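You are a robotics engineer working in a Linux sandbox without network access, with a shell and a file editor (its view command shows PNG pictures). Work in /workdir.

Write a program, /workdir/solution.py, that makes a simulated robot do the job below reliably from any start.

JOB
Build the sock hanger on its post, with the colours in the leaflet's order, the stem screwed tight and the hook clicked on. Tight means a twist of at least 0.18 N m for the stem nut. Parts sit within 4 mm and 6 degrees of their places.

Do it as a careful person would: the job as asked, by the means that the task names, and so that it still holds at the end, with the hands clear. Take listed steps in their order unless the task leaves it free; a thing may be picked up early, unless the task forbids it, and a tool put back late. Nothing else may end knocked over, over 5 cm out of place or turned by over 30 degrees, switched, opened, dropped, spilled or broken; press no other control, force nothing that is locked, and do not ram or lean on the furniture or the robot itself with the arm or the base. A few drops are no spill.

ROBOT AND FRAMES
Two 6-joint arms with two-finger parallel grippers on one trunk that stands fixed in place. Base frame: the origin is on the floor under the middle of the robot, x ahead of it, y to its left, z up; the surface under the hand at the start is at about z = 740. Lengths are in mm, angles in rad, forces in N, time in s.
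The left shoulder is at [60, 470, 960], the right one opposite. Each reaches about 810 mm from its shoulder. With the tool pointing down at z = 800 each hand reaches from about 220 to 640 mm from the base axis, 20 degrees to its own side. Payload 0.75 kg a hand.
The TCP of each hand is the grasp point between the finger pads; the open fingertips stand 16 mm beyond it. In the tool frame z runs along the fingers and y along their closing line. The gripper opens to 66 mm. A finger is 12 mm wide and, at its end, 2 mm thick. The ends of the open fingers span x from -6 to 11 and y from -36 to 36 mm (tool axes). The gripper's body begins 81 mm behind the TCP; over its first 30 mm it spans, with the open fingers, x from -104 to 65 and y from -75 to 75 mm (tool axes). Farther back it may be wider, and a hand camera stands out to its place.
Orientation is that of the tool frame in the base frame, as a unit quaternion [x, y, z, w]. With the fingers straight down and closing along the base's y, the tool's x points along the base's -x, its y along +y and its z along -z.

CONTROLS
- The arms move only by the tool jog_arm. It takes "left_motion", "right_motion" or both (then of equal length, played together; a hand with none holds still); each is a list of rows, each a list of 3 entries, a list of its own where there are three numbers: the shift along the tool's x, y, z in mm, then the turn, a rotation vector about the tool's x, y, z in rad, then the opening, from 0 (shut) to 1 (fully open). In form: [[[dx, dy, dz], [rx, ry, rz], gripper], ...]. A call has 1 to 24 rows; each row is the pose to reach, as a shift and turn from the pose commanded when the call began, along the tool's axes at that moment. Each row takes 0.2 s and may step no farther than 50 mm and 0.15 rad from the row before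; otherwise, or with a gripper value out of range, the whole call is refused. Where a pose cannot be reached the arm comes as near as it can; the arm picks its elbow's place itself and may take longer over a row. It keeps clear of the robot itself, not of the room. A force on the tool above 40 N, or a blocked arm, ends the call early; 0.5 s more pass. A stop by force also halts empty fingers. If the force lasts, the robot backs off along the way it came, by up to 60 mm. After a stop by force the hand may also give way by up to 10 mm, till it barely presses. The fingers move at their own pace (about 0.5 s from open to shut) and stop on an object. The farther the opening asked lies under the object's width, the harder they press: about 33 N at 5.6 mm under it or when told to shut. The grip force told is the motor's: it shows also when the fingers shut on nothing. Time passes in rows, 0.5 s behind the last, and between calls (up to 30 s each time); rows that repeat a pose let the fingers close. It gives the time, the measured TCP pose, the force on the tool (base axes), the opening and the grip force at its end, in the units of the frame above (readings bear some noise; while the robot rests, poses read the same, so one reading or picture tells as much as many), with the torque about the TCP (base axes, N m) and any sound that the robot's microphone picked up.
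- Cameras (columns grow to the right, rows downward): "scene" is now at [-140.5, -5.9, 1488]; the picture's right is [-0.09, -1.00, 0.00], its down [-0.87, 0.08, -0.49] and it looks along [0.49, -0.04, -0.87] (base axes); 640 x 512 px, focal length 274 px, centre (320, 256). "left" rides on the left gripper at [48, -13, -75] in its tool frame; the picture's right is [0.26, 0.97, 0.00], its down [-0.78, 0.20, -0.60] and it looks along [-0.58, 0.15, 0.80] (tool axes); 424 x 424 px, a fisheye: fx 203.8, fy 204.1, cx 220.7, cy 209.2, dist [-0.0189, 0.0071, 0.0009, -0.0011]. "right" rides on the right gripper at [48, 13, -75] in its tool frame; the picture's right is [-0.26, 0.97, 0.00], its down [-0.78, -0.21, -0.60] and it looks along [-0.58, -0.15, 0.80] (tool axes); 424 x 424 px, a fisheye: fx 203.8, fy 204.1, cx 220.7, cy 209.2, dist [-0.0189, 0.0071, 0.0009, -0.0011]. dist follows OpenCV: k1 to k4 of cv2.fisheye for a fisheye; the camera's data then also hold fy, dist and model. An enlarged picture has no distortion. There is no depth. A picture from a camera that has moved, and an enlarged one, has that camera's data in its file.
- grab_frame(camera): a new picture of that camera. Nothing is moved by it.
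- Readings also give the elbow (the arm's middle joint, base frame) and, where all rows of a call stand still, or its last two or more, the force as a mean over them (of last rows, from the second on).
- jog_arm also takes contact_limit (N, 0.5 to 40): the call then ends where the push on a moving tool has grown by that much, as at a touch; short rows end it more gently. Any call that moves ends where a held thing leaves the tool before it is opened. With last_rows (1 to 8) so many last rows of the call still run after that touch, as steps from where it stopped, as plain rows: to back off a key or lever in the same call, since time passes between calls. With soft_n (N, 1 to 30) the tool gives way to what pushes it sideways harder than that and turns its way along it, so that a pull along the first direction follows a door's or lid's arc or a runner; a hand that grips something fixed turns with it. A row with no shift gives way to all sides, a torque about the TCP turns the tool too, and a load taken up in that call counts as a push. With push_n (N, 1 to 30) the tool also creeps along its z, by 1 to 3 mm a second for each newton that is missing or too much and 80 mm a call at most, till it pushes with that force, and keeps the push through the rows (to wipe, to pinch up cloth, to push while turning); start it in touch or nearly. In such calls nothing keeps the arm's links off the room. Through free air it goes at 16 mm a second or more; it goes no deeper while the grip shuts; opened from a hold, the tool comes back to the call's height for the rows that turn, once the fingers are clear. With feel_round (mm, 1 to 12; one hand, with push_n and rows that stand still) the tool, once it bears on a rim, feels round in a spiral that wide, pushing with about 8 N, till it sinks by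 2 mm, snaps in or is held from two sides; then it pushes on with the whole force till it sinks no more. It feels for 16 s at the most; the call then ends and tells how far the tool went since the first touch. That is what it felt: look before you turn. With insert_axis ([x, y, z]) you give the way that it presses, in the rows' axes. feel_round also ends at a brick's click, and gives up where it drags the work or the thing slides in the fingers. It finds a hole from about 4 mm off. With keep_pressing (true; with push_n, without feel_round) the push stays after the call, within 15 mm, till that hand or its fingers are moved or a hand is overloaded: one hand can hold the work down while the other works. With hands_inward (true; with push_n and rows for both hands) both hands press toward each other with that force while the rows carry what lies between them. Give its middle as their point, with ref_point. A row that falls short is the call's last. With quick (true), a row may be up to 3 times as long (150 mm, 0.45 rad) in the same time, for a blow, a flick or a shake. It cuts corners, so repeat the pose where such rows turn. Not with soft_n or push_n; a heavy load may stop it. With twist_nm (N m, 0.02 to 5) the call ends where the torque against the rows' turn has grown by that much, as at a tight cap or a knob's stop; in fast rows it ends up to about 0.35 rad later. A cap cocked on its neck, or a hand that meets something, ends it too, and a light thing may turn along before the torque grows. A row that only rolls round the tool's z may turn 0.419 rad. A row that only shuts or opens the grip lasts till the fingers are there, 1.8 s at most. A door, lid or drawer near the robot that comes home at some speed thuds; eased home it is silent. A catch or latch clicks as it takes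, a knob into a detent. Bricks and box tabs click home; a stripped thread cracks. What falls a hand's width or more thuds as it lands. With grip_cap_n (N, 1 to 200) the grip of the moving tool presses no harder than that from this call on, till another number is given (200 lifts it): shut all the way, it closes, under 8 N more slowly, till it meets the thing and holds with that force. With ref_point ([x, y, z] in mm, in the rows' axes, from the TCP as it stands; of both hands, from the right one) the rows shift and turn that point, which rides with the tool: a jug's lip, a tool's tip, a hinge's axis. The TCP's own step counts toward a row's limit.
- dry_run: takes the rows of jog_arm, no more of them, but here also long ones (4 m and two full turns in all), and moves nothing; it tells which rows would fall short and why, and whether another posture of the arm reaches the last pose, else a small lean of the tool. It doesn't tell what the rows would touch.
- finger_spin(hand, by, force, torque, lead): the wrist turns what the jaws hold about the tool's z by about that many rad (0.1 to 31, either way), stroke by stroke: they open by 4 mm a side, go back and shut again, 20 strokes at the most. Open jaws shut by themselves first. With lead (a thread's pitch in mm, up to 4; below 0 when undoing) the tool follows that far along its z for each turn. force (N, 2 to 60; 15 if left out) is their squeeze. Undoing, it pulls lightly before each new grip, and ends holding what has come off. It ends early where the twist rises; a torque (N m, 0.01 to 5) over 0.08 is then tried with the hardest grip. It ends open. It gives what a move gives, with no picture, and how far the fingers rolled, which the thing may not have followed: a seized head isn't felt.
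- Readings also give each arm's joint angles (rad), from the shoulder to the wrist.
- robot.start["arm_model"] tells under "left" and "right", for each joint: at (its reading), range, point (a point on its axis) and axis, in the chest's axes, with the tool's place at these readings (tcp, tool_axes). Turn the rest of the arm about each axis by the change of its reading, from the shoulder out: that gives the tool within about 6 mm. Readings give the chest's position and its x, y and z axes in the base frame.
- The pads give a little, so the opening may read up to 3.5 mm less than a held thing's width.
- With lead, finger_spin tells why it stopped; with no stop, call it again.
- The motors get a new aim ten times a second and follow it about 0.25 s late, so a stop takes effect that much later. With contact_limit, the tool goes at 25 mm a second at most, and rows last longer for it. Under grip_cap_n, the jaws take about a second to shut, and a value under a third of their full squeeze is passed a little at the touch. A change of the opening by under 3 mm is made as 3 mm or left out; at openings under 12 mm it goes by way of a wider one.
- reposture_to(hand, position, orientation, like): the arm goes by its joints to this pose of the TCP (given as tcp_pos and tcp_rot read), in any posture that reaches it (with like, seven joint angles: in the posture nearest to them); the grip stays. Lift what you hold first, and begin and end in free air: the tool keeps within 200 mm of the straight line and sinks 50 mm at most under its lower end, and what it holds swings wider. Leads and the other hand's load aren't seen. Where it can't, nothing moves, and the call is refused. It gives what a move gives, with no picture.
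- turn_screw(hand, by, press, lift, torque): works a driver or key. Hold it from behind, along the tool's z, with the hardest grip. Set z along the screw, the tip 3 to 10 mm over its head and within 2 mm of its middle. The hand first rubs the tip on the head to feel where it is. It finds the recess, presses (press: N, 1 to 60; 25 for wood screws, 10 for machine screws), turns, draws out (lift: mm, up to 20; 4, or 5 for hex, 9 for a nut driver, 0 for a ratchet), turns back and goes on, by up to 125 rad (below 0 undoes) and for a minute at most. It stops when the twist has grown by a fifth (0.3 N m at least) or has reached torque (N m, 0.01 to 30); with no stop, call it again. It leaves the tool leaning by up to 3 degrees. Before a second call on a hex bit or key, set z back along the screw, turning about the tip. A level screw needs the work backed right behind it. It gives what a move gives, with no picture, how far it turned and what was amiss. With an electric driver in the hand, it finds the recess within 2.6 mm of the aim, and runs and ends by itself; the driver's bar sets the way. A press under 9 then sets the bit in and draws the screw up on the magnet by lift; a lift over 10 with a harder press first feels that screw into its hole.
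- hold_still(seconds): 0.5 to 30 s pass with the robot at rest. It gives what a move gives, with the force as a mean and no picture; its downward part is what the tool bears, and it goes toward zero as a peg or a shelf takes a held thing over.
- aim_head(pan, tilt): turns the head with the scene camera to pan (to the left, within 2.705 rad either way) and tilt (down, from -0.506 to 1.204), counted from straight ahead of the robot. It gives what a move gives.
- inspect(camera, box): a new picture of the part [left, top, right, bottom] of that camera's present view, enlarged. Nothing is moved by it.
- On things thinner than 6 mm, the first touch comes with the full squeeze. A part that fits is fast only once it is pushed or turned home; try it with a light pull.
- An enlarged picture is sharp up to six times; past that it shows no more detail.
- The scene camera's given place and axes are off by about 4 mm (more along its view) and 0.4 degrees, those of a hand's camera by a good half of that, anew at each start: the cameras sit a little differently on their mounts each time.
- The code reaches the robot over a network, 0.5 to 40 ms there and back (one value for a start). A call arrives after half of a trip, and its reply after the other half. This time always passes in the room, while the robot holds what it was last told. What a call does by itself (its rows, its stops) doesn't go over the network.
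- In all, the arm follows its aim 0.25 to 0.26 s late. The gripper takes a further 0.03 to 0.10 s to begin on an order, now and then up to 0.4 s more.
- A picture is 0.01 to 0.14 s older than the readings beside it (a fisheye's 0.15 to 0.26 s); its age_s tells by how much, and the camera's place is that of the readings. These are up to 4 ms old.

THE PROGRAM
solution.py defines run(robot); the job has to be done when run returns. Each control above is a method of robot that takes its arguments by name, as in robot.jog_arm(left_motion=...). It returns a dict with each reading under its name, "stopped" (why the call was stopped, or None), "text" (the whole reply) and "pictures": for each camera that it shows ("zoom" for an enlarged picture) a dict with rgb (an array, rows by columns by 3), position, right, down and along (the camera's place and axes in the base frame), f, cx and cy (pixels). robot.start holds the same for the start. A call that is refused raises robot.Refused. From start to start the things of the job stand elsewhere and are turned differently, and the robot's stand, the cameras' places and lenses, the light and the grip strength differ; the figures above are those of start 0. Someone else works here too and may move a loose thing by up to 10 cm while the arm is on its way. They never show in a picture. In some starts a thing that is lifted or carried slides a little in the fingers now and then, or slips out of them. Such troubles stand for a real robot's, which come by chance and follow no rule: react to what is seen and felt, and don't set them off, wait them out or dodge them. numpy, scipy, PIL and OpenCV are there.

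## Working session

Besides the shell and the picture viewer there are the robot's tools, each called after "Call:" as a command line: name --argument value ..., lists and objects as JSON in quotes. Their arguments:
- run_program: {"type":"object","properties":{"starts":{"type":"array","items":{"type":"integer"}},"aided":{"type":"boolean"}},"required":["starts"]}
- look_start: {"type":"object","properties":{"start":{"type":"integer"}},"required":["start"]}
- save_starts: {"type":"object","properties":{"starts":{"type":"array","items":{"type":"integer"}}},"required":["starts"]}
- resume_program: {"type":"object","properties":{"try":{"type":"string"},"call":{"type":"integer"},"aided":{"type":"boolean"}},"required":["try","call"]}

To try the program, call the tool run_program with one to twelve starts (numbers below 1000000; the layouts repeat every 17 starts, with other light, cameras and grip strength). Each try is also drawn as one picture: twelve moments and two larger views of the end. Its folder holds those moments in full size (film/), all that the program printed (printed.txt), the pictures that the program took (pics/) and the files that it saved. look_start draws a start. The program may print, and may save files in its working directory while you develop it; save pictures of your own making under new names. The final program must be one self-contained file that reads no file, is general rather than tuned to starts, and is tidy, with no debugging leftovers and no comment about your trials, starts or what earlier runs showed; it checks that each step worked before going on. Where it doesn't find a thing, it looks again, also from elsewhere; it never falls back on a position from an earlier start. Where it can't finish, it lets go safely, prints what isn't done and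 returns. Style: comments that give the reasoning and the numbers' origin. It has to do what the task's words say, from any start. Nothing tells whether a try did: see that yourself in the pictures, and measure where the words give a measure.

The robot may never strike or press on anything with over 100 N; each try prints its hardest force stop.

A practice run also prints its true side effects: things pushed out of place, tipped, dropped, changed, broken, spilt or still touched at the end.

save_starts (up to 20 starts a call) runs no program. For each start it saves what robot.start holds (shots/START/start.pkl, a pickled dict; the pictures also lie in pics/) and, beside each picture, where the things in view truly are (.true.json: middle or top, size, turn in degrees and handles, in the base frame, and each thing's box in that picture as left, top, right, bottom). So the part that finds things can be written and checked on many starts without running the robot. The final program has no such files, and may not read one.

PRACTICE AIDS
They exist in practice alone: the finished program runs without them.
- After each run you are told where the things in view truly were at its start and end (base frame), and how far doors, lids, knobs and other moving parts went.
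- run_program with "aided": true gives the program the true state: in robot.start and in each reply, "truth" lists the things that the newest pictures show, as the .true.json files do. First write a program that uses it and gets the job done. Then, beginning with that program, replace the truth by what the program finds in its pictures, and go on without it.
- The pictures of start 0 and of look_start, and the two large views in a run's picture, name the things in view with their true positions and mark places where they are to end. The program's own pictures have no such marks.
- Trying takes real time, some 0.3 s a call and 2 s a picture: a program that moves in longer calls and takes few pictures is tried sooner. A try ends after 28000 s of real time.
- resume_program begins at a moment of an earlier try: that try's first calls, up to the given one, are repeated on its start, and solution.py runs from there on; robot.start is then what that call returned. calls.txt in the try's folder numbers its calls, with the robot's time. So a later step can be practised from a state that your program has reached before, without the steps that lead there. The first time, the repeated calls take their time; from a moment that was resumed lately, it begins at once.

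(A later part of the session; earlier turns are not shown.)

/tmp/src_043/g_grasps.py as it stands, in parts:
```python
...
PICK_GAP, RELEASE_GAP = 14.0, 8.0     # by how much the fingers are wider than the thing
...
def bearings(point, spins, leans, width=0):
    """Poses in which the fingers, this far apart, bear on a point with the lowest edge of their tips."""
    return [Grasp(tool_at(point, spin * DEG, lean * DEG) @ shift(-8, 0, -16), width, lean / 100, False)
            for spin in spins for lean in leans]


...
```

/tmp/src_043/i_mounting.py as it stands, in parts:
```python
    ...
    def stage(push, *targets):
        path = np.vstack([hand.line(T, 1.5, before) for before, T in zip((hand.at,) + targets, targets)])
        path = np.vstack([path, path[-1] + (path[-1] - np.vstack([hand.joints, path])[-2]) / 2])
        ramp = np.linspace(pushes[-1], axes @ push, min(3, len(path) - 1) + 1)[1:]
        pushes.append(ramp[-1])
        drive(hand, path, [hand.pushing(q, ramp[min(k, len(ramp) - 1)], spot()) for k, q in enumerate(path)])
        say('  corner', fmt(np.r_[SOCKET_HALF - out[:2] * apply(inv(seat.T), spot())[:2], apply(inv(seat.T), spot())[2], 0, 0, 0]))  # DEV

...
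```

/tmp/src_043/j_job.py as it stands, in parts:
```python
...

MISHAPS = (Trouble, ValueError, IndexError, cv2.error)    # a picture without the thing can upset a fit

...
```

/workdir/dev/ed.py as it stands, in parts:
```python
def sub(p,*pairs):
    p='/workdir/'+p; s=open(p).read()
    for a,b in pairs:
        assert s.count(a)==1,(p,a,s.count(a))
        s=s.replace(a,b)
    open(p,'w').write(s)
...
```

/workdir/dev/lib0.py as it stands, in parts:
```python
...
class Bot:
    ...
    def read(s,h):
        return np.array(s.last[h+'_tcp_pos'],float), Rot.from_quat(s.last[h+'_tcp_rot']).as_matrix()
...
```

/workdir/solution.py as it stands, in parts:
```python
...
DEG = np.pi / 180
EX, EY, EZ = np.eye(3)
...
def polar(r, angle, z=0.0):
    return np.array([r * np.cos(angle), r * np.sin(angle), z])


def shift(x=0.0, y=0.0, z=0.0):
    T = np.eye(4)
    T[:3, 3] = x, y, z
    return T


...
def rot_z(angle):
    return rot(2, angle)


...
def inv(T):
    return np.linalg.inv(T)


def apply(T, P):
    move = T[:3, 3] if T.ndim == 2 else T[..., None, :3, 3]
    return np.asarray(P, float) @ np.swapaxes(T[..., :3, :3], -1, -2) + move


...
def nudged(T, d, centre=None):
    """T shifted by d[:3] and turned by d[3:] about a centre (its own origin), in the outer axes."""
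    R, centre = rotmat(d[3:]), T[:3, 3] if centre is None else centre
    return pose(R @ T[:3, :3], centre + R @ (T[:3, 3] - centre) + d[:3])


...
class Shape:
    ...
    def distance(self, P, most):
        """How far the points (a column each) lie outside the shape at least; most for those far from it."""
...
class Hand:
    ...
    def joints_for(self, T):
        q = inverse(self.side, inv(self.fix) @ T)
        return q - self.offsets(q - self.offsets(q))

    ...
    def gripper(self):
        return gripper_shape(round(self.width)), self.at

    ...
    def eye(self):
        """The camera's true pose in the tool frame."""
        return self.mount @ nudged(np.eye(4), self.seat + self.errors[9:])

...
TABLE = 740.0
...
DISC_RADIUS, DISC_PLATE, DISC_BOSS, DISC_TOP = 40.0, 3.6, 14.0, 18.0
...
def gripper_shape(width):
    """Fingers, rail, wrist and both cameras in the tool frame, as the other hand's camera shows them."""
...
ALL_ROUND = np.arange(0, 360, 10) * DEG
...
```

```bash
cd /workdir; grep -v "# DEV" src/h_handling.py
```

```text
# ---------------------------------------------------------------------------
# Picking up, passing from hand to hand, letting go
# ---------------------------------------------------------------------------

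class Plan:
    """Which hand picks a thing up by which grasp, and where it lays it down if it cannot mount it so."""

    def __init__(self, cost, hand, grasp, spot=None):
        self.cost, self.hand, self.grasp, self.spot = cost, hand, grasp, spot


def plan_for(world, thing, seat, coming=()):
    """The cheapest plan that brings a thing into a hand that can mount it; None if there is none.

    coming are obstacles that are not there yet. Only a peg arm is long enough to change hands;
    if once is not enough, it is taken as it best can be, and passed to and fro.
    """
    obstacles, grasps = world.standing(thing) + list(coming), thing.grasps
    picks = {hand: pick_costs(hand, thing.T, grasps, obstacles) for hand in world.hands}
    mounts = {hand: seat.costs(hand, grasps, obstacles).min(0) for hand in world.hands}

    def cheapest(costs):
        return [Plan(costs(hand).min(), hand, grasps[costs(hand).argmin()])
                for hand in world.hands if np.isfinite(costs(hand)).any()]

    plans = cheapest(lambda hand: picks[hand] + mounts[hand])
    if not plans and thing in world.arms:
        for hand in world.hands:
            found = plan_handover(world, hand, grasps, picks[hand], mounts[world.other(hand)], obstacles)
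            plans += [Plan(found[0] + 2, hand, found[1])] if found else []
        plans = plans or cheapest(lambda hand: picks[hand] + 20)
    return min(plans, key=lambda plan: plan.cost, default=None)


def free_spots(world, obstacles):
    """Places on the table with room for a part, clear of the star and the table's edges, and that room."""
    grid = np.array(list(itertools.product(np.arange(90 - TABLE_FRONT, 200, 25),
                                           np.arange(90 - TABLE_SIDE, TABLE_SIDE - 89, 25), [0])))
    spots = grid[np.linalg.norm(grid, axis=1) > STAR_RADIUS + 75] + [*world.hub.T[:2, 3], TABLE + 12]
    room = clearance(spots[:, None], 0, obstacles[1:], 130)
    return spots[room > 70], room[room > 70]


def laid_flat(thing, T):
    """T moved so that the thing's middle is at x = y = 0, and it hangs a millimetre above the table."""
    centre = apply(T, middle(thing.shape))
    return shift(-centre[0], -centre[1], TABLE + 1 - apply(T, thing.shape.corners)[:, 2].min()) @ T


def plan_relay(world, thing, seat, coming=()):
    """The plan to lay a thing on a free spot from where the same hand can later take it to its seat.

    Failing that, a spot where it is at least easy to pick up again will do.
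    """
    now, plans = world.standing(thing), []
    later, centre = now + list(coming), apply(thing.T, middle(thing.shape))
    flat, (spots, room) = laid_flat(thing, thing.T), free_spots(world, later)
    for hand in world.hands:
        picks = pick_costs(hand, thing.T, thing.grasps, now)
        best = np.argsort(picks)[:min(60, np.isfinite(picks).sum())]
        if not len(best):
            continue
        mounts = seat.costs(hand, thing.grasps, later).min(0)
        able = np.isfinite(mounts)
        # A lying part is best taken from its upper end, so that end should point at the shoulder.
        out = spots - shoulder(hand.side)
        offs = np.array([0] if thing.shape is DISC else [0, 30, -30, 60, -60, 90, -90]) * DEG
        turns = heading(out)[:, None] + offs - heading(centre - shoulder(hand.side) if thing.shape is DISC
                                                       else -thing.T[:3, 2])
        effort = (np.linalg.norm(spots - centre, axis=1) / 600 + (130 - room) / 40)[:, None]
        effort = effort + np.abs(offs) / 2 + np.abs(wrap(turns)) / 4
        tried = 0
        for i, j in zip(*np.unravel_index(np.argsort(effort, None), effort.shape)):
            T = shift(*spots[i, :2]) @ rot_z(turns[i, j]) @ flat
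            lays = picks[best] + pick_costs(hand, T, [thing.grasps[k] for k in best], now)
            if np.isfinite(lays).any():
                again = pick_costs(hand, T, thing.grasps, later)
                cost = lays.min() + effort[i, j] + 2 * min((again + mounts)[able].min(initial=np.inf), again.min() + 5)
                plans.append(Plan(cost, hand, thing.grasps[best[lays.argmin()]], spot=T))
                tried += 1
                if tried >= 12 and min(plan.cost for plan in plans) < 10 or tried == 60:
                    break
    return min(plans, key=lambda plan: plan.cost, default=None)


def middle(shape):
    return (shape.corners.min(0) + shape.corners.max(0)) / 2


def sight(world, hand, thing, T, front, mm, deg, least=FOUND):
    """Go to the pose front and find a thing that is thought to be at T. Returns its pose or None.

    It may be off by mm along the base's axes and by deg about its own. One picture tells the
    distance badly, so the hand also looks from beside, on its way there.
    """
    mate, marks = world.other(hand), apply(T, thing.shape.corners)
    steps = np.array(list(itertools.product((25, 0, -25, -50), (55, -55, 35, -35), (10, -10, -45))))
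    asides = front @ np.array([shift(*step) for step in steps])
    costs = strain(hand, asides[None]) + np.linalg.norm(asides[:, :3, 3] - hand.at[:3, 3], axis=1) / 300
    costs += (55 - np.abs(steps[:, 1])) / 20
    costs += [3 * gripper_shape(round(hand.opening)).blocks(hand.eye[:3, 3], apply(inv(aside), marks), 2).mean()
              for aside in asides]
    costs[hand_clearance(hand, asides, hand.opening, world.standing() + world.bodies(mate)) < 15] = np.inf
    views = []
    for tool in [asides[costs.argmin()], front] if np.isfinite(costs).any() else [front]:
        world.go(hand, tool)
        views.insert(0, hand.look(marks, 20))
    if len(views) == 1:                                   # then its known height has to tell the distance
        mm = np.multiply(mm, [1, 1, 0.1])
    cov = spread(mm, 0) + spread(0, deg, T @ shift(*middle(thing.shape)), T[:3, 3])
    fit = locate(thing.shape, T, cov, views, world.standing(thing)[1:] + [mate.gripper], 2.5 * np.max(mm))
    return fit.T if fit.score > least else None


def close_on(hand, thing, T, grasp):
    """Go straight to the grasp of a thing at T, and shut the fingers on it."""
    target = T @ grasp.T
    hand.follow(hand.line(target, 12))
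    hand.settle(target, 1.0, 2)
    # The fingers draw the thing into their middle plane and square to their faces.
    slip = gap(inv(grasp.T), inv(hand.at) @ T)
    pinch = nudged(inv(grasp.T), slip * [1, 0, 1, 0, 0, 0])
    hand.grip(0)
    if not hand.shut_on(grasp.width):
        hand.grip(grasp.width + PICK_GAP)
        hand.back_off(APPROACH)
        return None
    return pinch


def seize(world, thing, planner):
    """Grip a thing by the planner's plan, made anew if the thing is not where it was. Returns the hand."""
    least = FOUND
    for _ in range(6):
        if thing.T is None:
            find(world, thing)
        plan, planned = planner(), thing.T
        if plan is None:
            raise Trouble(f"no hand can get at the {thing.name}")
        hand, grasp = plan.hand, plan.grasp
        hand.opening = grasp.width + PICK_GAP
        # What lies on the table may lie partly on the board, and so aslant. A round part's spin is no matter.
        turns = [1, 1, 4] if thing.racked else [5, 5, 0.01 if thing.shape in (DISC, NUT) else 5]
        T = sight(world, hand, thing, planned, planned @ grasp.T @ shift(z=-APPROACH), [6, 6, 3], turns, least)
        if T is None:
            find(world, thing)
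            least = FAINT if norm(gap(planned, thing.T)[:3]) < 10 else FOUND     # it is there after all
            continue
        world.move(thing, T)
        moved = gap(planned @ grasp.T, T @ grasp.T)
        if (norm(moved[:3]) > 15 or norm(moved[3:]) > 12 * DEG
                or np.isinf(pick_costs(hand, T, [grasp], world.standing(thing))[0])):
            continue
        hand.follow(hand.line(T @ grasp.T @ shift(z=-25), 15))
        thing.held = close_on(hand, thing, T, grasp)
        if thing.held is not None:
            thing.plan = plan
            return hand
    raise Trouble(f"the {thing.name} could not be gripped")


def comes_along(hand, spots, before, was):
    """How much better a surface's spots suit having moved with the hand than having stayed (-2 to 2).

    before is a picture of them, taken with the tool at was.
    """
    moved = apply(hand.at @ inv(was), spots)
    after = hand.look(np.vstack([spots, moved]), 4)
    shown = np.ones(len(spots), bool)
    for view, tool in ((before, was), (after, hand.at)):
        shown &= view.inside(view.project(spots))
        for shape, T in view.hiders + [(hand.load.shape, tool @ hand.load.held)]:
            shown &= ~shape.blocks(apply(inv(T), view.camera[:3, 3]), apply(inv(T), spots), 3)
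    if shown.sum() < 50:
        return -2.0
    lights = [sample(view.smooth.mean(2), view.project(P[shown])[None])[0]
              for view, P in ((before, spots), (after, spots), (after, moved))]
    stayed, carried = np.corrcoef(np.log(np.array(lights) + 10))[0, 1:]
    return carried - stayed


def draw_out(world, hand, T, pieces):
    """Draw the load, a peg arm at T, so far out of its rack that it can no longer jam.

    Its droop takes up all the play, and a cocked tenon lifts the rack. So it is set upright first.
    If the rack comes along all the same, it is lowered, and the tenon is leant another way.
    """
    top = list(itertools.product(np.arange(-16, 17, 1.5), np.arange(-22, 22, 1.5), [-1.5]))
    spots = np.vstack([apply(piece.T, top) for piece in pieces])
    for roll, pitch in ((0, 0), (1.5, 0), (-1.5, 0), (0, -1.5), (0, 1.5)):
        was, before = hand.at, hand.look(spots, 4)
        upright = T @ rot_x(roll * DEG) @ rot_y(pitch * DEG - DROOP) @ inv(hand.load.held)
        hand.follow(np.vstack([hand.line(upright, 3), hand.line(shift(z=14) @ upright, 5, upright)]))
        if comes_along(hand, spots, before, was) < (0 if roll or pitch else -0.3):
            return
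        hand.follow(hand.line(was, 4))
    hand.load.T = T
    let_go(hand)
    raise Trouble("a peg arm sticks in its rack")


def pick(world, thing, planner):
    hand = seize(world, thing, planner)
    T, start = thing.T, hand.at
    hand.load, hand.grasp, thing.T = thing, thing.plan.grasp, None
    pieces = [piece for piece in world.racks if piece.T is not None and norm(gap(piece.T, T)[:3]) < 100]
    if thing in world.arms and any(norm(gap(piece.T, T)[:3]) < 12 for piece in pieces):
        draw_out(world, hand, T, pieces)
    if thing.racked:
        thing.racked, thing.rests = False, LOOSE_ARM_RESTS
    hand.follow(hand.line(shift(z=32 + start[2, 3] - hand.at[2, 3]) @ hand.at, 8))


def let_go(hand):
    """Open the fingers a little, so that they stay clear of the neighbours, and draw them back."""
    hand.grip(min(hand.width + 1.5 + RELEASE_GAP, FULL_OPENING))
    if hand.width < hand.opening - 2:                     # wedged between them, they would drag them along
        hand.grip(hand.width)
    hand.load = None
    hand.back_off(APPROACH)


def hand_over(world, giver, seat):
    """Pass a peg arm to the other hand: by a grasp that can mount it or, failing that, by any.

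    The giver holds it at a meeting place; the other hand looks at it there and takes it.
    """
    taker, thing, obstacles = world.other(giver), giver.load, world.standing()
    for costs in (seat.costs(taker, ARM_GRASPS, obstacles).min(0),
                  np.array([grasp.cost + 2 * grasp.mounts for grasp in ARM_GRASPS])):
        found = plan_handover(world, giver, [giver.grasp], np.zeros(1), costs, obstacles)
        if found:
            break
    else:
        raise Trouble(f"the other hand cannot take the {thing.name}")
    take, meeting, back = found[2:]
    world.go(giver, meeting @ giver.grasp.T)
    for _ in range(3):
        T = giver.at @ thing.held
        taker.opening = take.width + PICK_GAP
        T = sight(world, taker, thing, T, T @ take.T @ back, 4, 2.5)
        if T is None:
            continue
        taker.follow(taker.line(T @ take.T @ nudged(np.eye(4), 0.5 * gap(np.eye(4), back)), 15))
        held = close_on(taker, thing, T, take)
        if held is not None:
            taker.load, taker.grasp, thing.held = thing, take, held
            return let_go(giver)
    raise Trouble(f"the {thing.name} could not be passed from hand to hand")


def lay_down(world, hand, T):
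    """Set the load down at T, which is a millimetre above the table."""
    thing = hand.load
    target = T @ inv(thing.held)
    world.go(hand, shift(z=30) @ target)
    hand.follow(hand.line(shift(z=-1.5) @ target, 6))
    thing.T = shift(z=-1) @ T
    let_go(hand)


def set_aside(world, hand):
    """Lay the load on a near free spot, as nearly in a way that it can rest as the hand is able."""
    thing, width, obstacles = hand.load, hand.grasp.width, world.standing()
    spots, room = free_spots(world, obstacles)
    efforts = np.linalg.norm(spots - hand.at[:3, 3], axis=1) / 300 + (130 - room) / 40
    places = [(shift(*spots[k, :2]) @ rot_z(turn), efforts[k]) for k in np.argsort(efforts)[:90] for turn in ALL_ROUND[::3]]
    poses = np.array([laid_flat(thing, rot_y(np.pi - lean * DEG) @ rot_z(spin) @ thing.held)
                      for lean in range(0, 71, 5) for spin in ALL_ROUND])
    poses = poses[apply(poses @ inv(thing.held), gripper_shape(round(width + PICK_GAP)).corners)[..., 2].min(1) > TABLE - 3]
    level = (poses[:, 2, :3] @ np.array([rest[2, :3] for rest, _ in thing.rests]).T).max(1)
    for T in poses[np.argsort(-level)[:60:3]]:
        tools = [Grasp(place @ T @ inv(thing.held), width, effort, False) for place, effort in places]
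        costs = pick_costs(hand, np.eye(4), tools, obstacles)
        if np.isfinite(costs).any():
            return lay_down(world, hand, tools[costs.argmin()].T @ thing.held)
    raise Trouble(f"there is no place to set the {thing.name} down")


def fetch(world, thing, seat):
    """Bring a thing into a hand that can mount it, passing it on or laying it down anew if need be."""
    for _ in range(8):
        hand = world.holder(thing)
        if hand is None:
            pick(world, thing, lambda: plan_for(world, thing, seat) or plan_relay(world, thing, seat))
        elif np.isfinite(seat.costs(hand, [hand.grasp], world.standing())).any():
            return hand
        elif thing in world.arms:
            hand_over(world, hand, seat)
        elif thing.plan.spot is not None:
            lay_down(world, hand, thing.plan.spot)
        else:
            set_aside(world, hand)
    raise Trouble(f"the {thing.name} cannot be taken so that it can be mounted")


def clear_away(world, thing, seat):
    """Move a loose part that would be hard to get at under or beside the finished star."""
    star = [(ARMS["blue"], socket(world, k * 45 * DEG)) for k in range(8)]
    if world.holder(thing):
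        set_aside(world, world.holder(thing))
    if thing.T is None:
        find(world, thing)
    away = norm((apply(thing.T, middle(thing.shape)) - seat.T[:3, 3])[:2])
    if away < STAR_RADIUS + 130:
        later = plan_for(world, thing, seat, star) if away > STAR_RADIUS + 40 else None
        if (later is None or later.cost > 1.5) and plan_relay(world, thing, seat, star):
            pick(world, thing, lambda: plan_relay(world, thing, seat, star))
            lay_down(world, thing.plan.hand, thing.plan.spot)


def rack_moves(world, colours):
    """For each rack that stands in the way of the star: one of its middle arms, and where that has to go.

    A seated arm's pegs must pass the rack, and the arms of later colours that are still in it. The
    rack goes 40 mm and 20 degrees at most, and so stays within its place (5 cm, 30 degrees).
    """
    moves, skin = [], ARMS["blue"].skin
    for arm in world.arms:
        rack = world.rack_at(arm.T)
        arms = [thing for thing in rack if thing in world.arms]
        centre = np.mean([apply(thing.T, middle(RACK)) for thing in arms], 0)
        if arm is not min(arms, key=lambda thing: norm(thing.T[:3, 3] - centre)):
            continue

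        def room(shifts):
            """By shift of the rack, how far the star stays from it; more than 14 mm is of no use."""
            least, present = np.full(len(shifts), 14.0), rack
            for colour, angle in colours:
                present = [thing for thing in present if thing.shape is not ARMS[colour]]
                star = np.vstack([apply(socket(world, angle + turn), skin[skin[:, 0] > 50]) for turn in (0, np.pi)])
                least = np.minimum(least, clearance(apply(inv(shifts), star), 0, [(t.shape, t.T) for t in present], 14))
            return least

        if room(np.eye(4)[None])[0] < 6:
            steps = np.array([step for step in itertools.product(range(-40, 41, 5), range(-40, 41, 5), range(-20, 21, 5))
                              if np.hypot(*step[:2]) <= 40])
            shifts = np.array([nudged(np.eye(4), np.array([x, y, 0, 0, 0, turn * DEG]), centre) for x, y, turn in steps])
            body = apply(shifts, np.vstack([apply(thing.T, thing.shape.skin[::3]) for thing in rack]))
            free = np.minimum(clearance(body, 0, world.standing(*rack)[1:], 8),
                              body[..., 0].min(1) - (world.hub.T[0, 3] - TABLE_FRONT))
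            gains = room(shifts) + 2 * free - np.linalg.norm(steps * [1, 1, 2], axis=1) / 10
            moves.append((arm, shifts[gains.argmax()] @ arm.T))
    return moves


def drag_rack(world, arm, goal):
    """Grip an arm over its tenon, and draw its rack along by it until the arm stands at goal."""
    def planner():
        grasps, plans = [grasp for grasp in ARM_GRASPS if grasp.mounts], []
        for hand in world.hands:
            costs = pick_costs(hand, arm.T, grasps, world.standing(arm))
            costs += pick_costs(hand, goal, grasps, world.standing(*world.rack_at(arm.T)))
            plans += [Plan(costs.min(), hand, grasps[costs.argmin()])] if np.isfinite(costs).any() else []
        return min(plans, key=lambda plan: plan.cost, default=None)

    hand = seize(world, arm, planner)
    press(hand, hand.at, nudged(hand.at, gap(arm.T, goal) * [1, 1, 0, 0, 0, 1], arm.T[:3, 3]))
    dragged = nudged(arm.T, gap(arm.T, hand.at @ arm.held) * [1, 1, 0, 0, 0, 1])
    hand.relax()
    world.move(arm, dragged)
    let_go(hand)
    seen = sight(world, hand, arm, dragged, hand.at, [6, 6, 3], [1, 1, 4])
    if seen is not None:
        world.move(arm, seen)
    if seen is None or norm(gap(goal, seen)[:2]) > 9:
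        raise Trouble("the rack has not gone along")


# ---------------------------------------------------------------------------
# Measuring a held part against its seat, with the idle hand as a second eye
# ---------------------------------------------------------------------------

def watch(world, hand, thing, parts, tools):
    """Bring the idle hand to where it sees a thing from the side, as it and the tool take these poses."""
    idle = world.other(hand)
    marks = apply(parts[0], thing.shape.skin[np.linalg.norm(thing.shape.skin, axis=1) < 26])
    spot = marks.mean(0)
    # The spot lies straight ahead of the camera, so the idle hand's own fingers do not hide it.
    choices = np.array(list(itertools.product(range(0, 360, 15), (15, 25, 35, 45), (200, 240, 290), (0, 90, -90))))
    around, above, far, roll = choices.T
    poses = shift(*spot) @ rot_z(around * DEG) @ rot_y((90 + above) * DEG) @ rot_z(roll * DEG)
    poses[:, :3, 3] -= poses[:, :3, 2] * far[:, None] + poses[:, :3, :3] @ idle.eye[:3, 3]
    costs = strain(idle, poses[None]) + far / 200 + above / 60
    costs += np.abs(poses[:, :3, 2] @ unit(spot - apply(tools[0], hand.eye[:3, 3])))
    if thing.shape in ARMS.values():          # a bar shows its pitch from the side only
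        costs += 1.5 * np.abs(poses[:, :3, 2] @ parts[0][:3, 0])
    working = [body for T in tools for body in arm_bodies(hand, T, hand.width)]
    obstacles = world.standing() + working + [(thing.shape, T) for T in parts]
    best = np.nonzero(np.isfinite(costs))[0]
    best = best[hand_clearance(idle, poses[best], idle.width, obstacles) > 22]
    for k in best:
        eye = apply(poses[k], idle.eye[:3, 3])
        costs[k] += 4 * np.any([shape.blocks(apply(inv(T), eye), apply(inv(T), marks))
                                for shape, T in world.standing(thing)[1:] + working[:1]], 0).mean()
        if thing.shape.colour == "white":     # it hardly shows against the leaflet or the bright room
            behind = eye + (marks - eye) * (eye[2] - TABLE) / np.maximum(eye[2] - marks[:, 2:], 1)
            sheet = inv(world.leaflet.T)
            costs[k] += 2 * (LEAFLET.blocks(apply(sheet, eye), apply(sheet, behind), 15)
                             | (np.abs(behind[:, 1]) > TABLE_SIDE)).mean()
    if not take_post(world, idle, list(zip(costs[best], poses[best]))):
        raise Trouble(f"there is no place from which to watch the {thing.name}")


def take_post(world, idle, posts):
    """Go to the best of these (cost, pose) that can be reached; next time, one that looks another way is better."""
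    for tries in (5, 12) if posts else ():
        for _, post in sorted(posts, key=lambda p: p[0] + np.abs(idle.joints_for(p[1]) - idle.joints).max() / 4)[:tries]:
            idle.leave()
            path = world.route(idle, post)
            if path is not None:
                idle.follow(path)
                idle.posts = [(cost + 4 * max(0.0, 1 - angle_between(T[:3, 2], post[:3, 2]) / (60 * DEG)), T)
                              for cost, T in posts]
                return True
        world.park(idle)
    return False


# The unknown nudges: of the working hand, the watching hand, the part, and the watcher at its former post.
WORKER, WATCHER, PART, FORMER = np.eye(4)


def fit_to_seat(world, hand, thing, seat, views, part):
    """Find from two (view, nudge) where the hands and a part truly are, as counted from its seat.

    A part in the fingers can slide along them and tip about their closing line; one that was let
    go in its seat may stand too high. Returns how well the second view made out the part (0 if it
    did not find the seat), the part's pose as the hands count it so far, and both hands' nudges.
    """
    idle, held, centre, base = world.other(hand), thing is hand.load, seat.T[:3, 3], seat.references[0]
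    own, mate, placed = hand.gripper, idle.gripper, spread(3, 1.2)
    play = (spread([2, 0.7, 2], [0.7, 3, 0.7], hand.at @ shift(z=10), centre) if held
            else spread([0.7, 0.7, 4], [1, 2, 2], part, centre))
    start = np.zeros((4, 6))
    for view, mix in views:
        hiders = world.standing(thing, base)[1:] + [own, mate, (thing.shape, part)]
        seen = locate(base.shape, base.T, placed, [view], hiders, 8, 2)
        start -= np.outer(mix, gap(shift(*centre), seen.T @ inv(base.T) @ shift(*centre))) * (seen.score > FAINT)
    references = [(ref.shape, ref.T, np.zeros(4)) for ref in seat.references]
    hiders = [(*own, WORKER), (*mate, WATCHER)]
    hiders += [(*body, np.zeros(4)) for body in world.standing(thing, *seat.references)[1:]]
    shapes = [thing.shape] + ([GLARING_ARMS[thing.shape.colour]] if thing in world.arms else [])

    def fit(start, unseen):
        x, shares, counts = max((adjust([(shape, part, PART + held * WORKER)] + references, hiders, views,
                                        [placed, placed, play, placed], centre, start, (16, 8, 4, 2, 1.2), unseen)
                                 for shape in shapes), key=lambda fit: fit[1][0, 1])
        return x, shares, counts, (shares * counts)[1:].sum(0) / (counts[1:].sum(0) + 5)

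    x, shares, counts, pooled = fit(start, ())
    if (shares * counts)[1:, 0].sum() < 28:               # mere scraps of the seat, seen past the fingers, mislead
        x, shares, counts, pooled = fit(np.outer(WATCHER, start[1]), [(b + 1, 0) for b in range(len(references))])
    return shares[0, 1] * (pooled[1] > FAINT), nudged(part, x[2], centre), x[:2]


def slid_load(world, hand, view):
    """The pose that suits a picture best, for a load that may have slid or tipped far in the fingers."""
    thing, pinch = hand.load, hand.at @ shift(z=10)
    hiders = world.standing()[1:] + [hand.gripper]
    guesses = pinch @ rot_y(np.arange(-36, 37, 12) * DEG) @ shift(z=-10) @ thing.held
    fit = max((locate(thing.shape, T, spread([6, 2, 6], [1, 6, 1], pinch, T[:3, 3]), [view], hiders, 16, 2)
               for T in guesses), key=lambda fit: fit.score * min(fit.points, 60))
    slip = gap(thing.held, inv(hand.at) @ fit.T)
    return hand.at @ nudged(thing.held, slip * [1, 0, 1, 0, 1, 0])


def measure(world, hand, thing, seat, two_sides=False):
    """Fit a part to its seat, from other posts too if need be. Returns whether that worked.

    One side view tells the distance badly, and the working hand's own camera may see too little
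    of the seat past its fingers to make up for that. Where it matters, two side views do.
    """
    idle, held, base, former = world.other(hand), thing is hand.load, seat.references[0], None
    skin, top = thing.shape.skin, base.shape.skin[base.shape.skin[:, 2] > -1]
    if thing in world.arms:                               # its inner end is enough, and shows larger
        skin = skin[np.linalg.norm(skin, axis=1) < 45]
    for posts_left in range(2 + two_sides, -1, -1):
        world.link.call("hold_still", seconds=0.5)        # the pictures are up to 0.26 s old
        part = hand.at @ thing.held if held else thing.T
        points = np.vstack([apply(part, skin), apply(base.T, top)])
        side = idle.look(points, 6)
        views = [(former, FORMER) if former else (hand.look(points, 6), WORKER), (side, WATCHER)]
        score, part, nudges = fit_to_seat(world, hand, thing, seat, views, part)
        if held and score < FOUND + 0.05:
            slid = fit_to_seat(world, hand, thing, seat, views, slid_load(world, hand, side))
            if slid[0] > max(score, FOUND):
                score, part, nudges = slid
        if score > (FAINT if thing.shape.colour == "white" else FOUND):
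            if held:
                thing.held = inv(hand.at) @ part
            else:
                thing.T = part
            for eye, nudge in zip((hand, idle), nudges):
                eye.fix = nudged(eye.fix, nudge, seat.T[:3, 3])
            if former or not two_sides:
                return True
            former = side
        if not posts_left or not take_post(world, idle, idle.posts):
            break
    return former is not None
```

```bash
cd /workdir; awk 'length>120 && !/# DEV/ {print FILENAME": "FNR": "$0}' src/*.py; grep -n "close_on\|draw_out" src/*.py; grep -v "# DEV" src/f_survey.py
```

```text
src/e_world.py: 26:             far[near] = np.minimum(far[near], shape.distance(back[:3, :3] @ flat[:, near] + back[:3, 3:], reach) - pad[near])
src/g_grasps.py: 89: DISC_POKES = [poke for a in range(0, 360, 45) for poke in bearings(polar(10, a * DEG, DISC_TOP), [a + 180], (10, 30, 50))]
src/h_handling.py: 276:     places = [(shift(*spots[k, :2]) @ rot_z(turn), efforts[k]) for k in np.argsort(efforts)[:90] for turn in ALL_ROUND[::3]]
src/h_handling.py: 279:     poses = poses[apply(poses @ inv(thing.held), gripper_shape(round(width + PICK_GAP)).corners)[..., 2].min(1) > TABLE - 3]
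src/h_handling.py: 345:             steps = np.array([step for step in itertools.product(range(-40, 41, 5), range(-40, 41, 5), range(-20, 21, 5))
src/h_handling.py: 347:             shifts = np.array([nudged(np.eye(4), np.array([x, y, 0, 0, 0, turn * DEG]), centre) for x, y, turn in steps])
src/h_handling.py: 419:         for _, post in sorted(posts, key=lambda p: p[0] + np.abs(idle.joints_for(p[1]) - idle.joints).max() / 4)[:tries]:
src/i_mounting.py: 92:         stage(down, *[nudged(hand.at, np.r_[-0.5 * k * EZ, polar(3 * DEG * (k < 9), k * 60 * DEG)], tip) for k in range(1, 10)])
src/h_handling.py:119:def close_on(hand, thing, T, grasp):
src/h_handling.py:161:        thing.held = close_on(hand, thing, T, grasp)
src/h_handling.py:189:def draw_out(world, hand, T, pieces):
src/h_handling.py:215:        draw_out(world, hand, T, pieces)
src/h_handling.py:254:        held = close_on(taker, thing, T, take)
src/i_mounting.py:218:            held = close_on(hand, hub, T, grasp)


# ---------------------------------------------------------------------------
# Finding the things from the head, reading the leaflet, calibrating the arms
# ---------------------------------------------------------------------------

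WORK_AREA = ((200, 860), (-640, 640))     # as far as the hands can reach
FOUND = 0.5                               # true fits score 0.6 to 0.8, false ones under 0.45
FAINT = 0.36                              # white on white scores from 0.4, and 0.2 where it is lost


def head_views(world):
    """Enlarged pictures from the head that cover the work area."""
    for hand in world.hands:
        world.park(hand)
    return [world.look(list(itertools.product((240, 800), (y - 240, y + 240), (TABLE, 830))), 0)
            for y in (-350, 0, 350)]


def overviews(world):
    """Sets of pictures of the table: from the head, then from each free hand over its own side."""
    yield head_views(world)
    for hand, (x, y) in itertools.product(world.hands, ((300, 420), (480, 420), (300, 200), (450, 230))):
        spot = np.array([x + 70, -y * hand.side, TABLE])
        T = tool_at([x, spot[1], 1000], heading(spot - shoulder(hand.side)), 20 * DEG)
        if hand.load is None and hand.room(T) > 0.05:
            world.go(hand, T)
            yield [hand.look(spot + list(itertools.product((-130, 130), (-150, 150), [0])), 0)]
            world.park(hand)


def sighting(world, thing, views):
    """The pose at which these views show a thing; None if they do not.

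    What is known hides it, but for the racks and their other colours: those may have gone with it.
    """
    known = [other for other in world.things[1:] if (other is not thing or thing.mounted) and other.T is not None]
    hiders = [(other.shape, other.T) for other in known
              if other.shape is thing.shape or not (other.racked and thing.racked)]
    # It can be neither where its twin is nor under the leaflet, though much there looks like it.
    taken = [(other.shape, other.T) for other in known if other.shape in (thing.shape, LEAFLET)]
    area = np.array(WORK_AREA)
    if world.post.T is not None:
        area[1] = np.clip(area[1], *world.post.T[1, 3] + np.array([-1, 1]) * (TABLE_SIDE - 15))
    for fit in search(thing.shape, thing.rests, views, hiders + [hand.gripper for hand in world.hands], area,
                      RACK if thing.racked else None):
        if fit.score > FOUND and clearance(apply(fit.T, thing.shape.skin)[None], 0, taken)[0] > -3:
            return fit.T
    return None


def find(world, thing, *view_sets):
    """Look for a thing all over the table: in the views at hand, then in new ones from elsewhere."""
    for views in itertools.chain(view_sets, overviews(world)):
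        T = sighting(world, thing, views)
        if T is not None:
            return world.move(thing, T)
    thing.T = None
    raise Trouble(f"the {thing.name} is not in sight")


def find_leaflet(world, hub):
    """The leaflet is the big white sheet behind the hub. Returns its pose and a close picture."""
    whole = View(world.link.ask("grab_frame", camera="scene")["pictures"]["scene"])
    sheet = np.array(list(itertools.product(np.arange(-30, 330, 24), np.arange(-240, 241, 24), [0])))
    on = (np.abs(sheet[:, 0] - 150) < 150) & (np.abs(sheet[:, 1]) < 212)
    feet = np.array(list(itertools.product(np.arange(170, 500, 8), np.arange(-300, 301, 8), [0])))
    feet = feet + [*hub[:2, 3], TABLE]
    white = sample(whole.likeness("white"), whole.project(feet[:, None] + apply(LEAFLET_LEAN, sheet)))
    T = shift(*feet[np.argmax(white[:, on].mean(1) - white[:, ~on].mean(1))]) @ LEAFLET_LEAN
    view = world.look(apply(T, LEAFLET.corners), 10)
    fit = refine(LEAFLET, T, spread([10, 10, 4], [1, 2, 6]), [view], sigmas=(16, 8, 4, 2, 1.2))
    if fit.score < FOUND:
        raise Trouble("the leaflet is not in sight")
    return fit.T, view


def read_leaflet(view, T):
    """The colours in the order of the steps, each with the heading of its two sockets.

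    Steps 2 to 5 each show their part in the panel's corner; the view from above shows the star,
    its top being the side away from the robot. The places are in mm on the sheet.
    """
    def colours(patches):
        tints = []
        for patch in patches:
            L = np.log(sample(view.rgb, view.project(apply(T, patch))[None])[0] + 6)
            chroma = L[:, ::2] - L[:, 1:2]
            tint = chroma - np.median(chroma, 0)          # against the paper round the print
            tints.append(unit(np.linalg.norm(tint, axis=1) @ tint))
        match = np.array(tints) @ unit([CHROMA[colour][1] for colour in COLOURS]).T
        order = max(itertools.permutations(range(4)), key=lambda order: match[range(4), order].sum())
        if match[range(4), order].min() < 0.6:
            raise Trouble("the leaflet's colours cannot be made out")
        return [COLOURS[k] for k in order]

    square = np.array(list(itertools.product(np.arange(-7, 7.1, 0.7), np.arange(-9, 9.1, 0.7), [0])))
    steps = colours([square + place for place in ((260, 9, 0), (260, -92, 0), (260, -193, 0), (173, 111, 0))])
    ray = np.array(list(itertools.product(np.r_[-33:-13, 14:34], np.arange(-4.5, 4.6, 0.5), [0])))
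    star = colours([apply(shift(44, -101) @ rot_z(k * 45 * DEG), ray) for k in range(4)])
    return [(colour, star.index(colour) * 45 * DEG) for colour in steps]


def fit_errors(hands, seen_from, hub):
    """The arms' errors and the hub's place that make all sightings of the hub agree."""
    def errors(x, hand):
        return x[3:].reshape(2, -1)[hands.index(hand)] * ERROR_SIZES

    def hub_at(x):
        return shift(*x[:2]) @ hub @ rot_z(x[2] * DEG)

    def misses(x):
        # A sighting is good to about 0.4 mm and 0.2 degrees.
        return np.concatenate([x[3:], x[:3] / 20] + [
            gap(hub_at(x), hand.true_camera(q, given, errors(x, hand)) @ seen) / np.repeat([0.4, 0.2 * DEG], 3)
            for hand, q, given, seen in seen_from])

    start = np.concatenate([np.zeros(3)] + [hand.errors / ERROR_SIZES for hand in hands])
    x = least_squares(misses, start, loss="soft_l1").x
    for hand in hands:
        hand.errors = errors(x, hand)
    return hub_at(x)


def seat_camera(hand):
    """Where the hand's camera sees its own fingertips tells how it sits on its mount."""
    tips = fingertip_shape(hand.width)
    view = hand.look(apply(hand.at, tips.corners), 8)
    view.hiders = []
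    fit = locate(tips, hand.at, spread(2.5, 0.1), [view], reach=8)
    if fit.score > FOUND:
        hand.seat[:3] = (hand.at - fit.T)[:3, 3] @ view.camera[:3, :3]


def calibrate(world, hub):
    """Each hand looks at the hub from several sides. Returns the hub's pose as both agree on it."""
    seen_from = []
    for hand in world.hands:
        towards, count = heading(hub[:3, 3] - shoulder(hand.side)), 0
        for turn, lean, back, up in ((0, 20, 90, 85), (45, 30, 60, 80), (-45, 30, 60, 80), (0, 35, 50, 75),
                                     (0, 5, 130, 70), (25, 15, 180, 95), (-20, 20, 110, 90), (0, 10, 170, 110)):
            way = towards + turn * DEG * hand.side
            T = tool_at(hub[:3, 3] - polar(back, way, -up), way, lean * DEG)
            if count == 5 or hand.room(T) < 0.05:
                continue
            if not hand.seat.any():
                seat_camera(hand)
            world.go(hand, T)
            view = hand.look(apply(hub, HUB.corners), 12 if count else 35)
            fit = locate(HUB, hub, spread(15, 5), [view], [], 15 if count else 45, 2 if count else 5)
            if fit.score > FOUND:
                count += 1
                seen_from.append((hand, view.joints, view.given, inv(view.camera) @ fit.T))
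                hub = fit_errors(world.hands, seen_from, hub)
        if count < 3:
            raise Trouble(f"the {hand.name} hand's camera does not find the hub")
        world.park(hand)
    return hub


def survey(world):
    """Find all things and calibrate the arms. Returns the leaflet's colours with their headings."""
    world.head_fix = np.eye(4)
    for thing in world.things[1:]:
        thing.T = None
    views = head_views(world)
    find(world, world.hub, views)
    world.post.T = world.hub.T
    world.leaflet.T, close = find_leaflet(world, world.hub.T)
    colours = read_leaflet(close, world.leaflet.T)
    for thing in (*world.parts, world.board):
        world.move(thing, sighting(world, thing, views))
    # The head's camera sits a little off, and all that it saw is off alike.
    hub = calibrate(world, world.hub.T)
    world.head_fix = shift(*(hub - world.hub.T)[:3, 3])
    for thing in world.things[1:]:
        if thing.T is not None:
            thing.T = hub if thing.shape in (HUB, POST) else world.head_fix @ thing.T
    for thing in world.parts:
        if thing.T is None:
            find(world, thing)
    return colours
```

```bash
cd /workdir; cat > /tmp/p.py <<'E'
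exec(open('/workdir/dev/ed.py').read())
sub('src/h_handling.py',
 ("def close_on(hand, thing, T, grasp):", "def close_on(hand, T, grasp):"),
 ("close_on(hand, thing, T, grasp)\n        if thing.held", "close_on(hand, T, grasp)\n        if thing.held"),
 ("close_on(taker, thing, T, take)", "close_on(taker, T, take)"),
 ("def draw_out(world, hand, T, pieces):", "def draw_out(hand, T, pieces):"),
 ("        draw_out(world, hand, T, pieces)", "        draw_out(hand, T, pieces)"),
 ("""    places = [(shift(*spots[k, :2]) @ rot_z(turn), efforts[k]) for k in np.argsort(efforts)[:90] for turn in ALL_ROUND[::3]]
""", """    places = [(shift(*spots[k, :2]) @ rot_z(turn), efforts[k])
              for k in np.argsort(efforts)[:90] for turn in ALL_ROUND[::3]]
"""),
 ("""    poses = poses[apply(poses @ inv(thing.held), gripper_shape(round(width + PICK_GAP)).corners)[..., 2].min(1) > TABLE - 3]
""", """    gripper = apply(poses @ inv(thing.held), gripper_shape(round(width + PICK_GAP)).corners)
    poses = poses[gripper[..., 2].min(1) > TABLE - 3]
"""),
 ("""            steps = np.array([step for step in itertools.product(range(-40, 41, 5), range(-40, 41, 5), range(-20, 21, 5))
                              if np.hypot(*step[:2]) <= 40])
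            shifts = np.array([nudged(np.eye(4), np.array([x, y, 0, 0, 0, turn * DEG]), centre) for x, y, turn in steps])
""", """            steps = np.array(list(itertools.product(range(-40, 41, 5), range(-40, 41, 5), range(-20, 21, 5))))
            steps = steps[np.hypot(steps[:, 0], steps[:, 1]) <= 40]
            shifts = np.array([nudged(np.eye(4), np.array([x, y, 0, 0, 0, turn * DEG]), centre)
                               for x, y, turn in steps])
"""),
 ("""        for _, post in sorted(posts, key=lambda p: p[0] + np.abs(idle.joints_for(p[1]) - idle.joints).max() / 4)[:tries]:
""", """        ranked = sorted(posts, key=lambda p: p[0] + np.abs(idle.joints_for(p[1]) - idle.joints).max() / 4)
        for _, post in ranked[:tries]:
"""))
sub('src/i_mounting.py',
 ("close_on(hand, hub, T, grasp)", "close_on(hand, T, grasp)"),
 ("""        stage(down, *[nudged(hand.at, np.r_[-0.5 * k * EZ, polar(3 * DEG * (k < 9), k * 60 * DEG)], tip) for k in range(1, 10)])
""", """        stage(down, *[nudged(hand.at, np.r_[-0.5 * k * EZ, polar(3 * DEG * (k < 9), k * 60 * DEG)], tip)
                      for k in range(1, 10)])
"""))
sub('src/g_grasps.py',
 ("""DISC_POKES = [poke for a in range(0, 360, 45) for poke in bearings(polar(10, a * DEG, DISC_TOP), [a + 180], (10, 30, 50))]
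""", """DISC_POKES = [poke for a in range(0, 360, 45)
              for poke in bearings(polar(10, a * DEG, DISC_TOP), [a + 180], (10, 30, 50))]
"""))
sub('src/e_world.py',
 ("""            far[near] = np.minimum(far[near], shape.distance(back[:3, :3] @ flat[:, near] + back[:3, 3:], reach) - pad[near])
""", """            local = back[:3, :3] @ flat[:, near] + back[:3, 3:]
            far[near] = np.minimum(far[near], shape.distance(local, reach) - pad[near])
"""))
sub('src/j_job.py',
 ("MISHAPS = (Trouble, ValueError, IndexError, cv2.error)    # a picture without the thing can upset a fit",
  "MISHAPS = (Trouble, ValueError, IndexError, TypeError, cv2.error)     # a picture without the thing can upset a fit"))
E
python3 /tmp/p.py; export OMP_NUM_THREADS=1 OPENBLAS_NUM_THREADS=1; sed -n 12,32p src/e_world.py; python3 dev/build.py && timeout 200 python3 dev/t13.py | tail -3; python3 dev/build.py final; python3 dev/unused.py; python3 -c "
import time; t=time.time(); import solution; print('import', time.time()-t)"; rm -rf /tmp/src_044; cp -r src /tmp/src_044; cp solution.py /tmp/solution_final_a.py
```

```text
        self.plan = None                      # the plan by which it was last gripped
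        self.racked = shape is RACK or rests is RACK_RESTS    # a piece of a rack, or an arm still in one
        self.mounted = False


def clearance(P, pad, obstacles, most=30.0):
    """For each set of points in P, how far it stays from the obstacles beyond each point's pad."""
    flat, pad = np.array(P.reshape(-1, 3).T, np.float32, order="C"), np.broadcast_to(pad, P.shape[:-1]).ravel()
    far, reach = np.full(len(pad), float(most)), most + pad.max(initial=0)
    for shape, T in obstacles:
        corners, back = apply(T, shape.corners), np.float32(inv(T))
        low, high = np.float32([corners.min(0) - reach, corners.max(0) + reach])[..., None]
        near = np.nonzero(((flat > low) & (flat < high)).all(0))[0]
        if len(near):
            local = back[:3, :3] @ flat[:, near] + back[:3, 3:]
            far[near] = np.minimum(far[near], shape.distance(local, reach) - pad[near])
    return far.reshape(P.shape[:-1]).min(-1)


def gripper_clearance(tools, width, obstacles):
    """The farther a point is from the TCP, the less surely it is placed: its pad is 4 % of that."""
1 stem nut 6895
unused: ['_']
undefined: []
long lines 0 120
[]
import 1.3423924446105957
```

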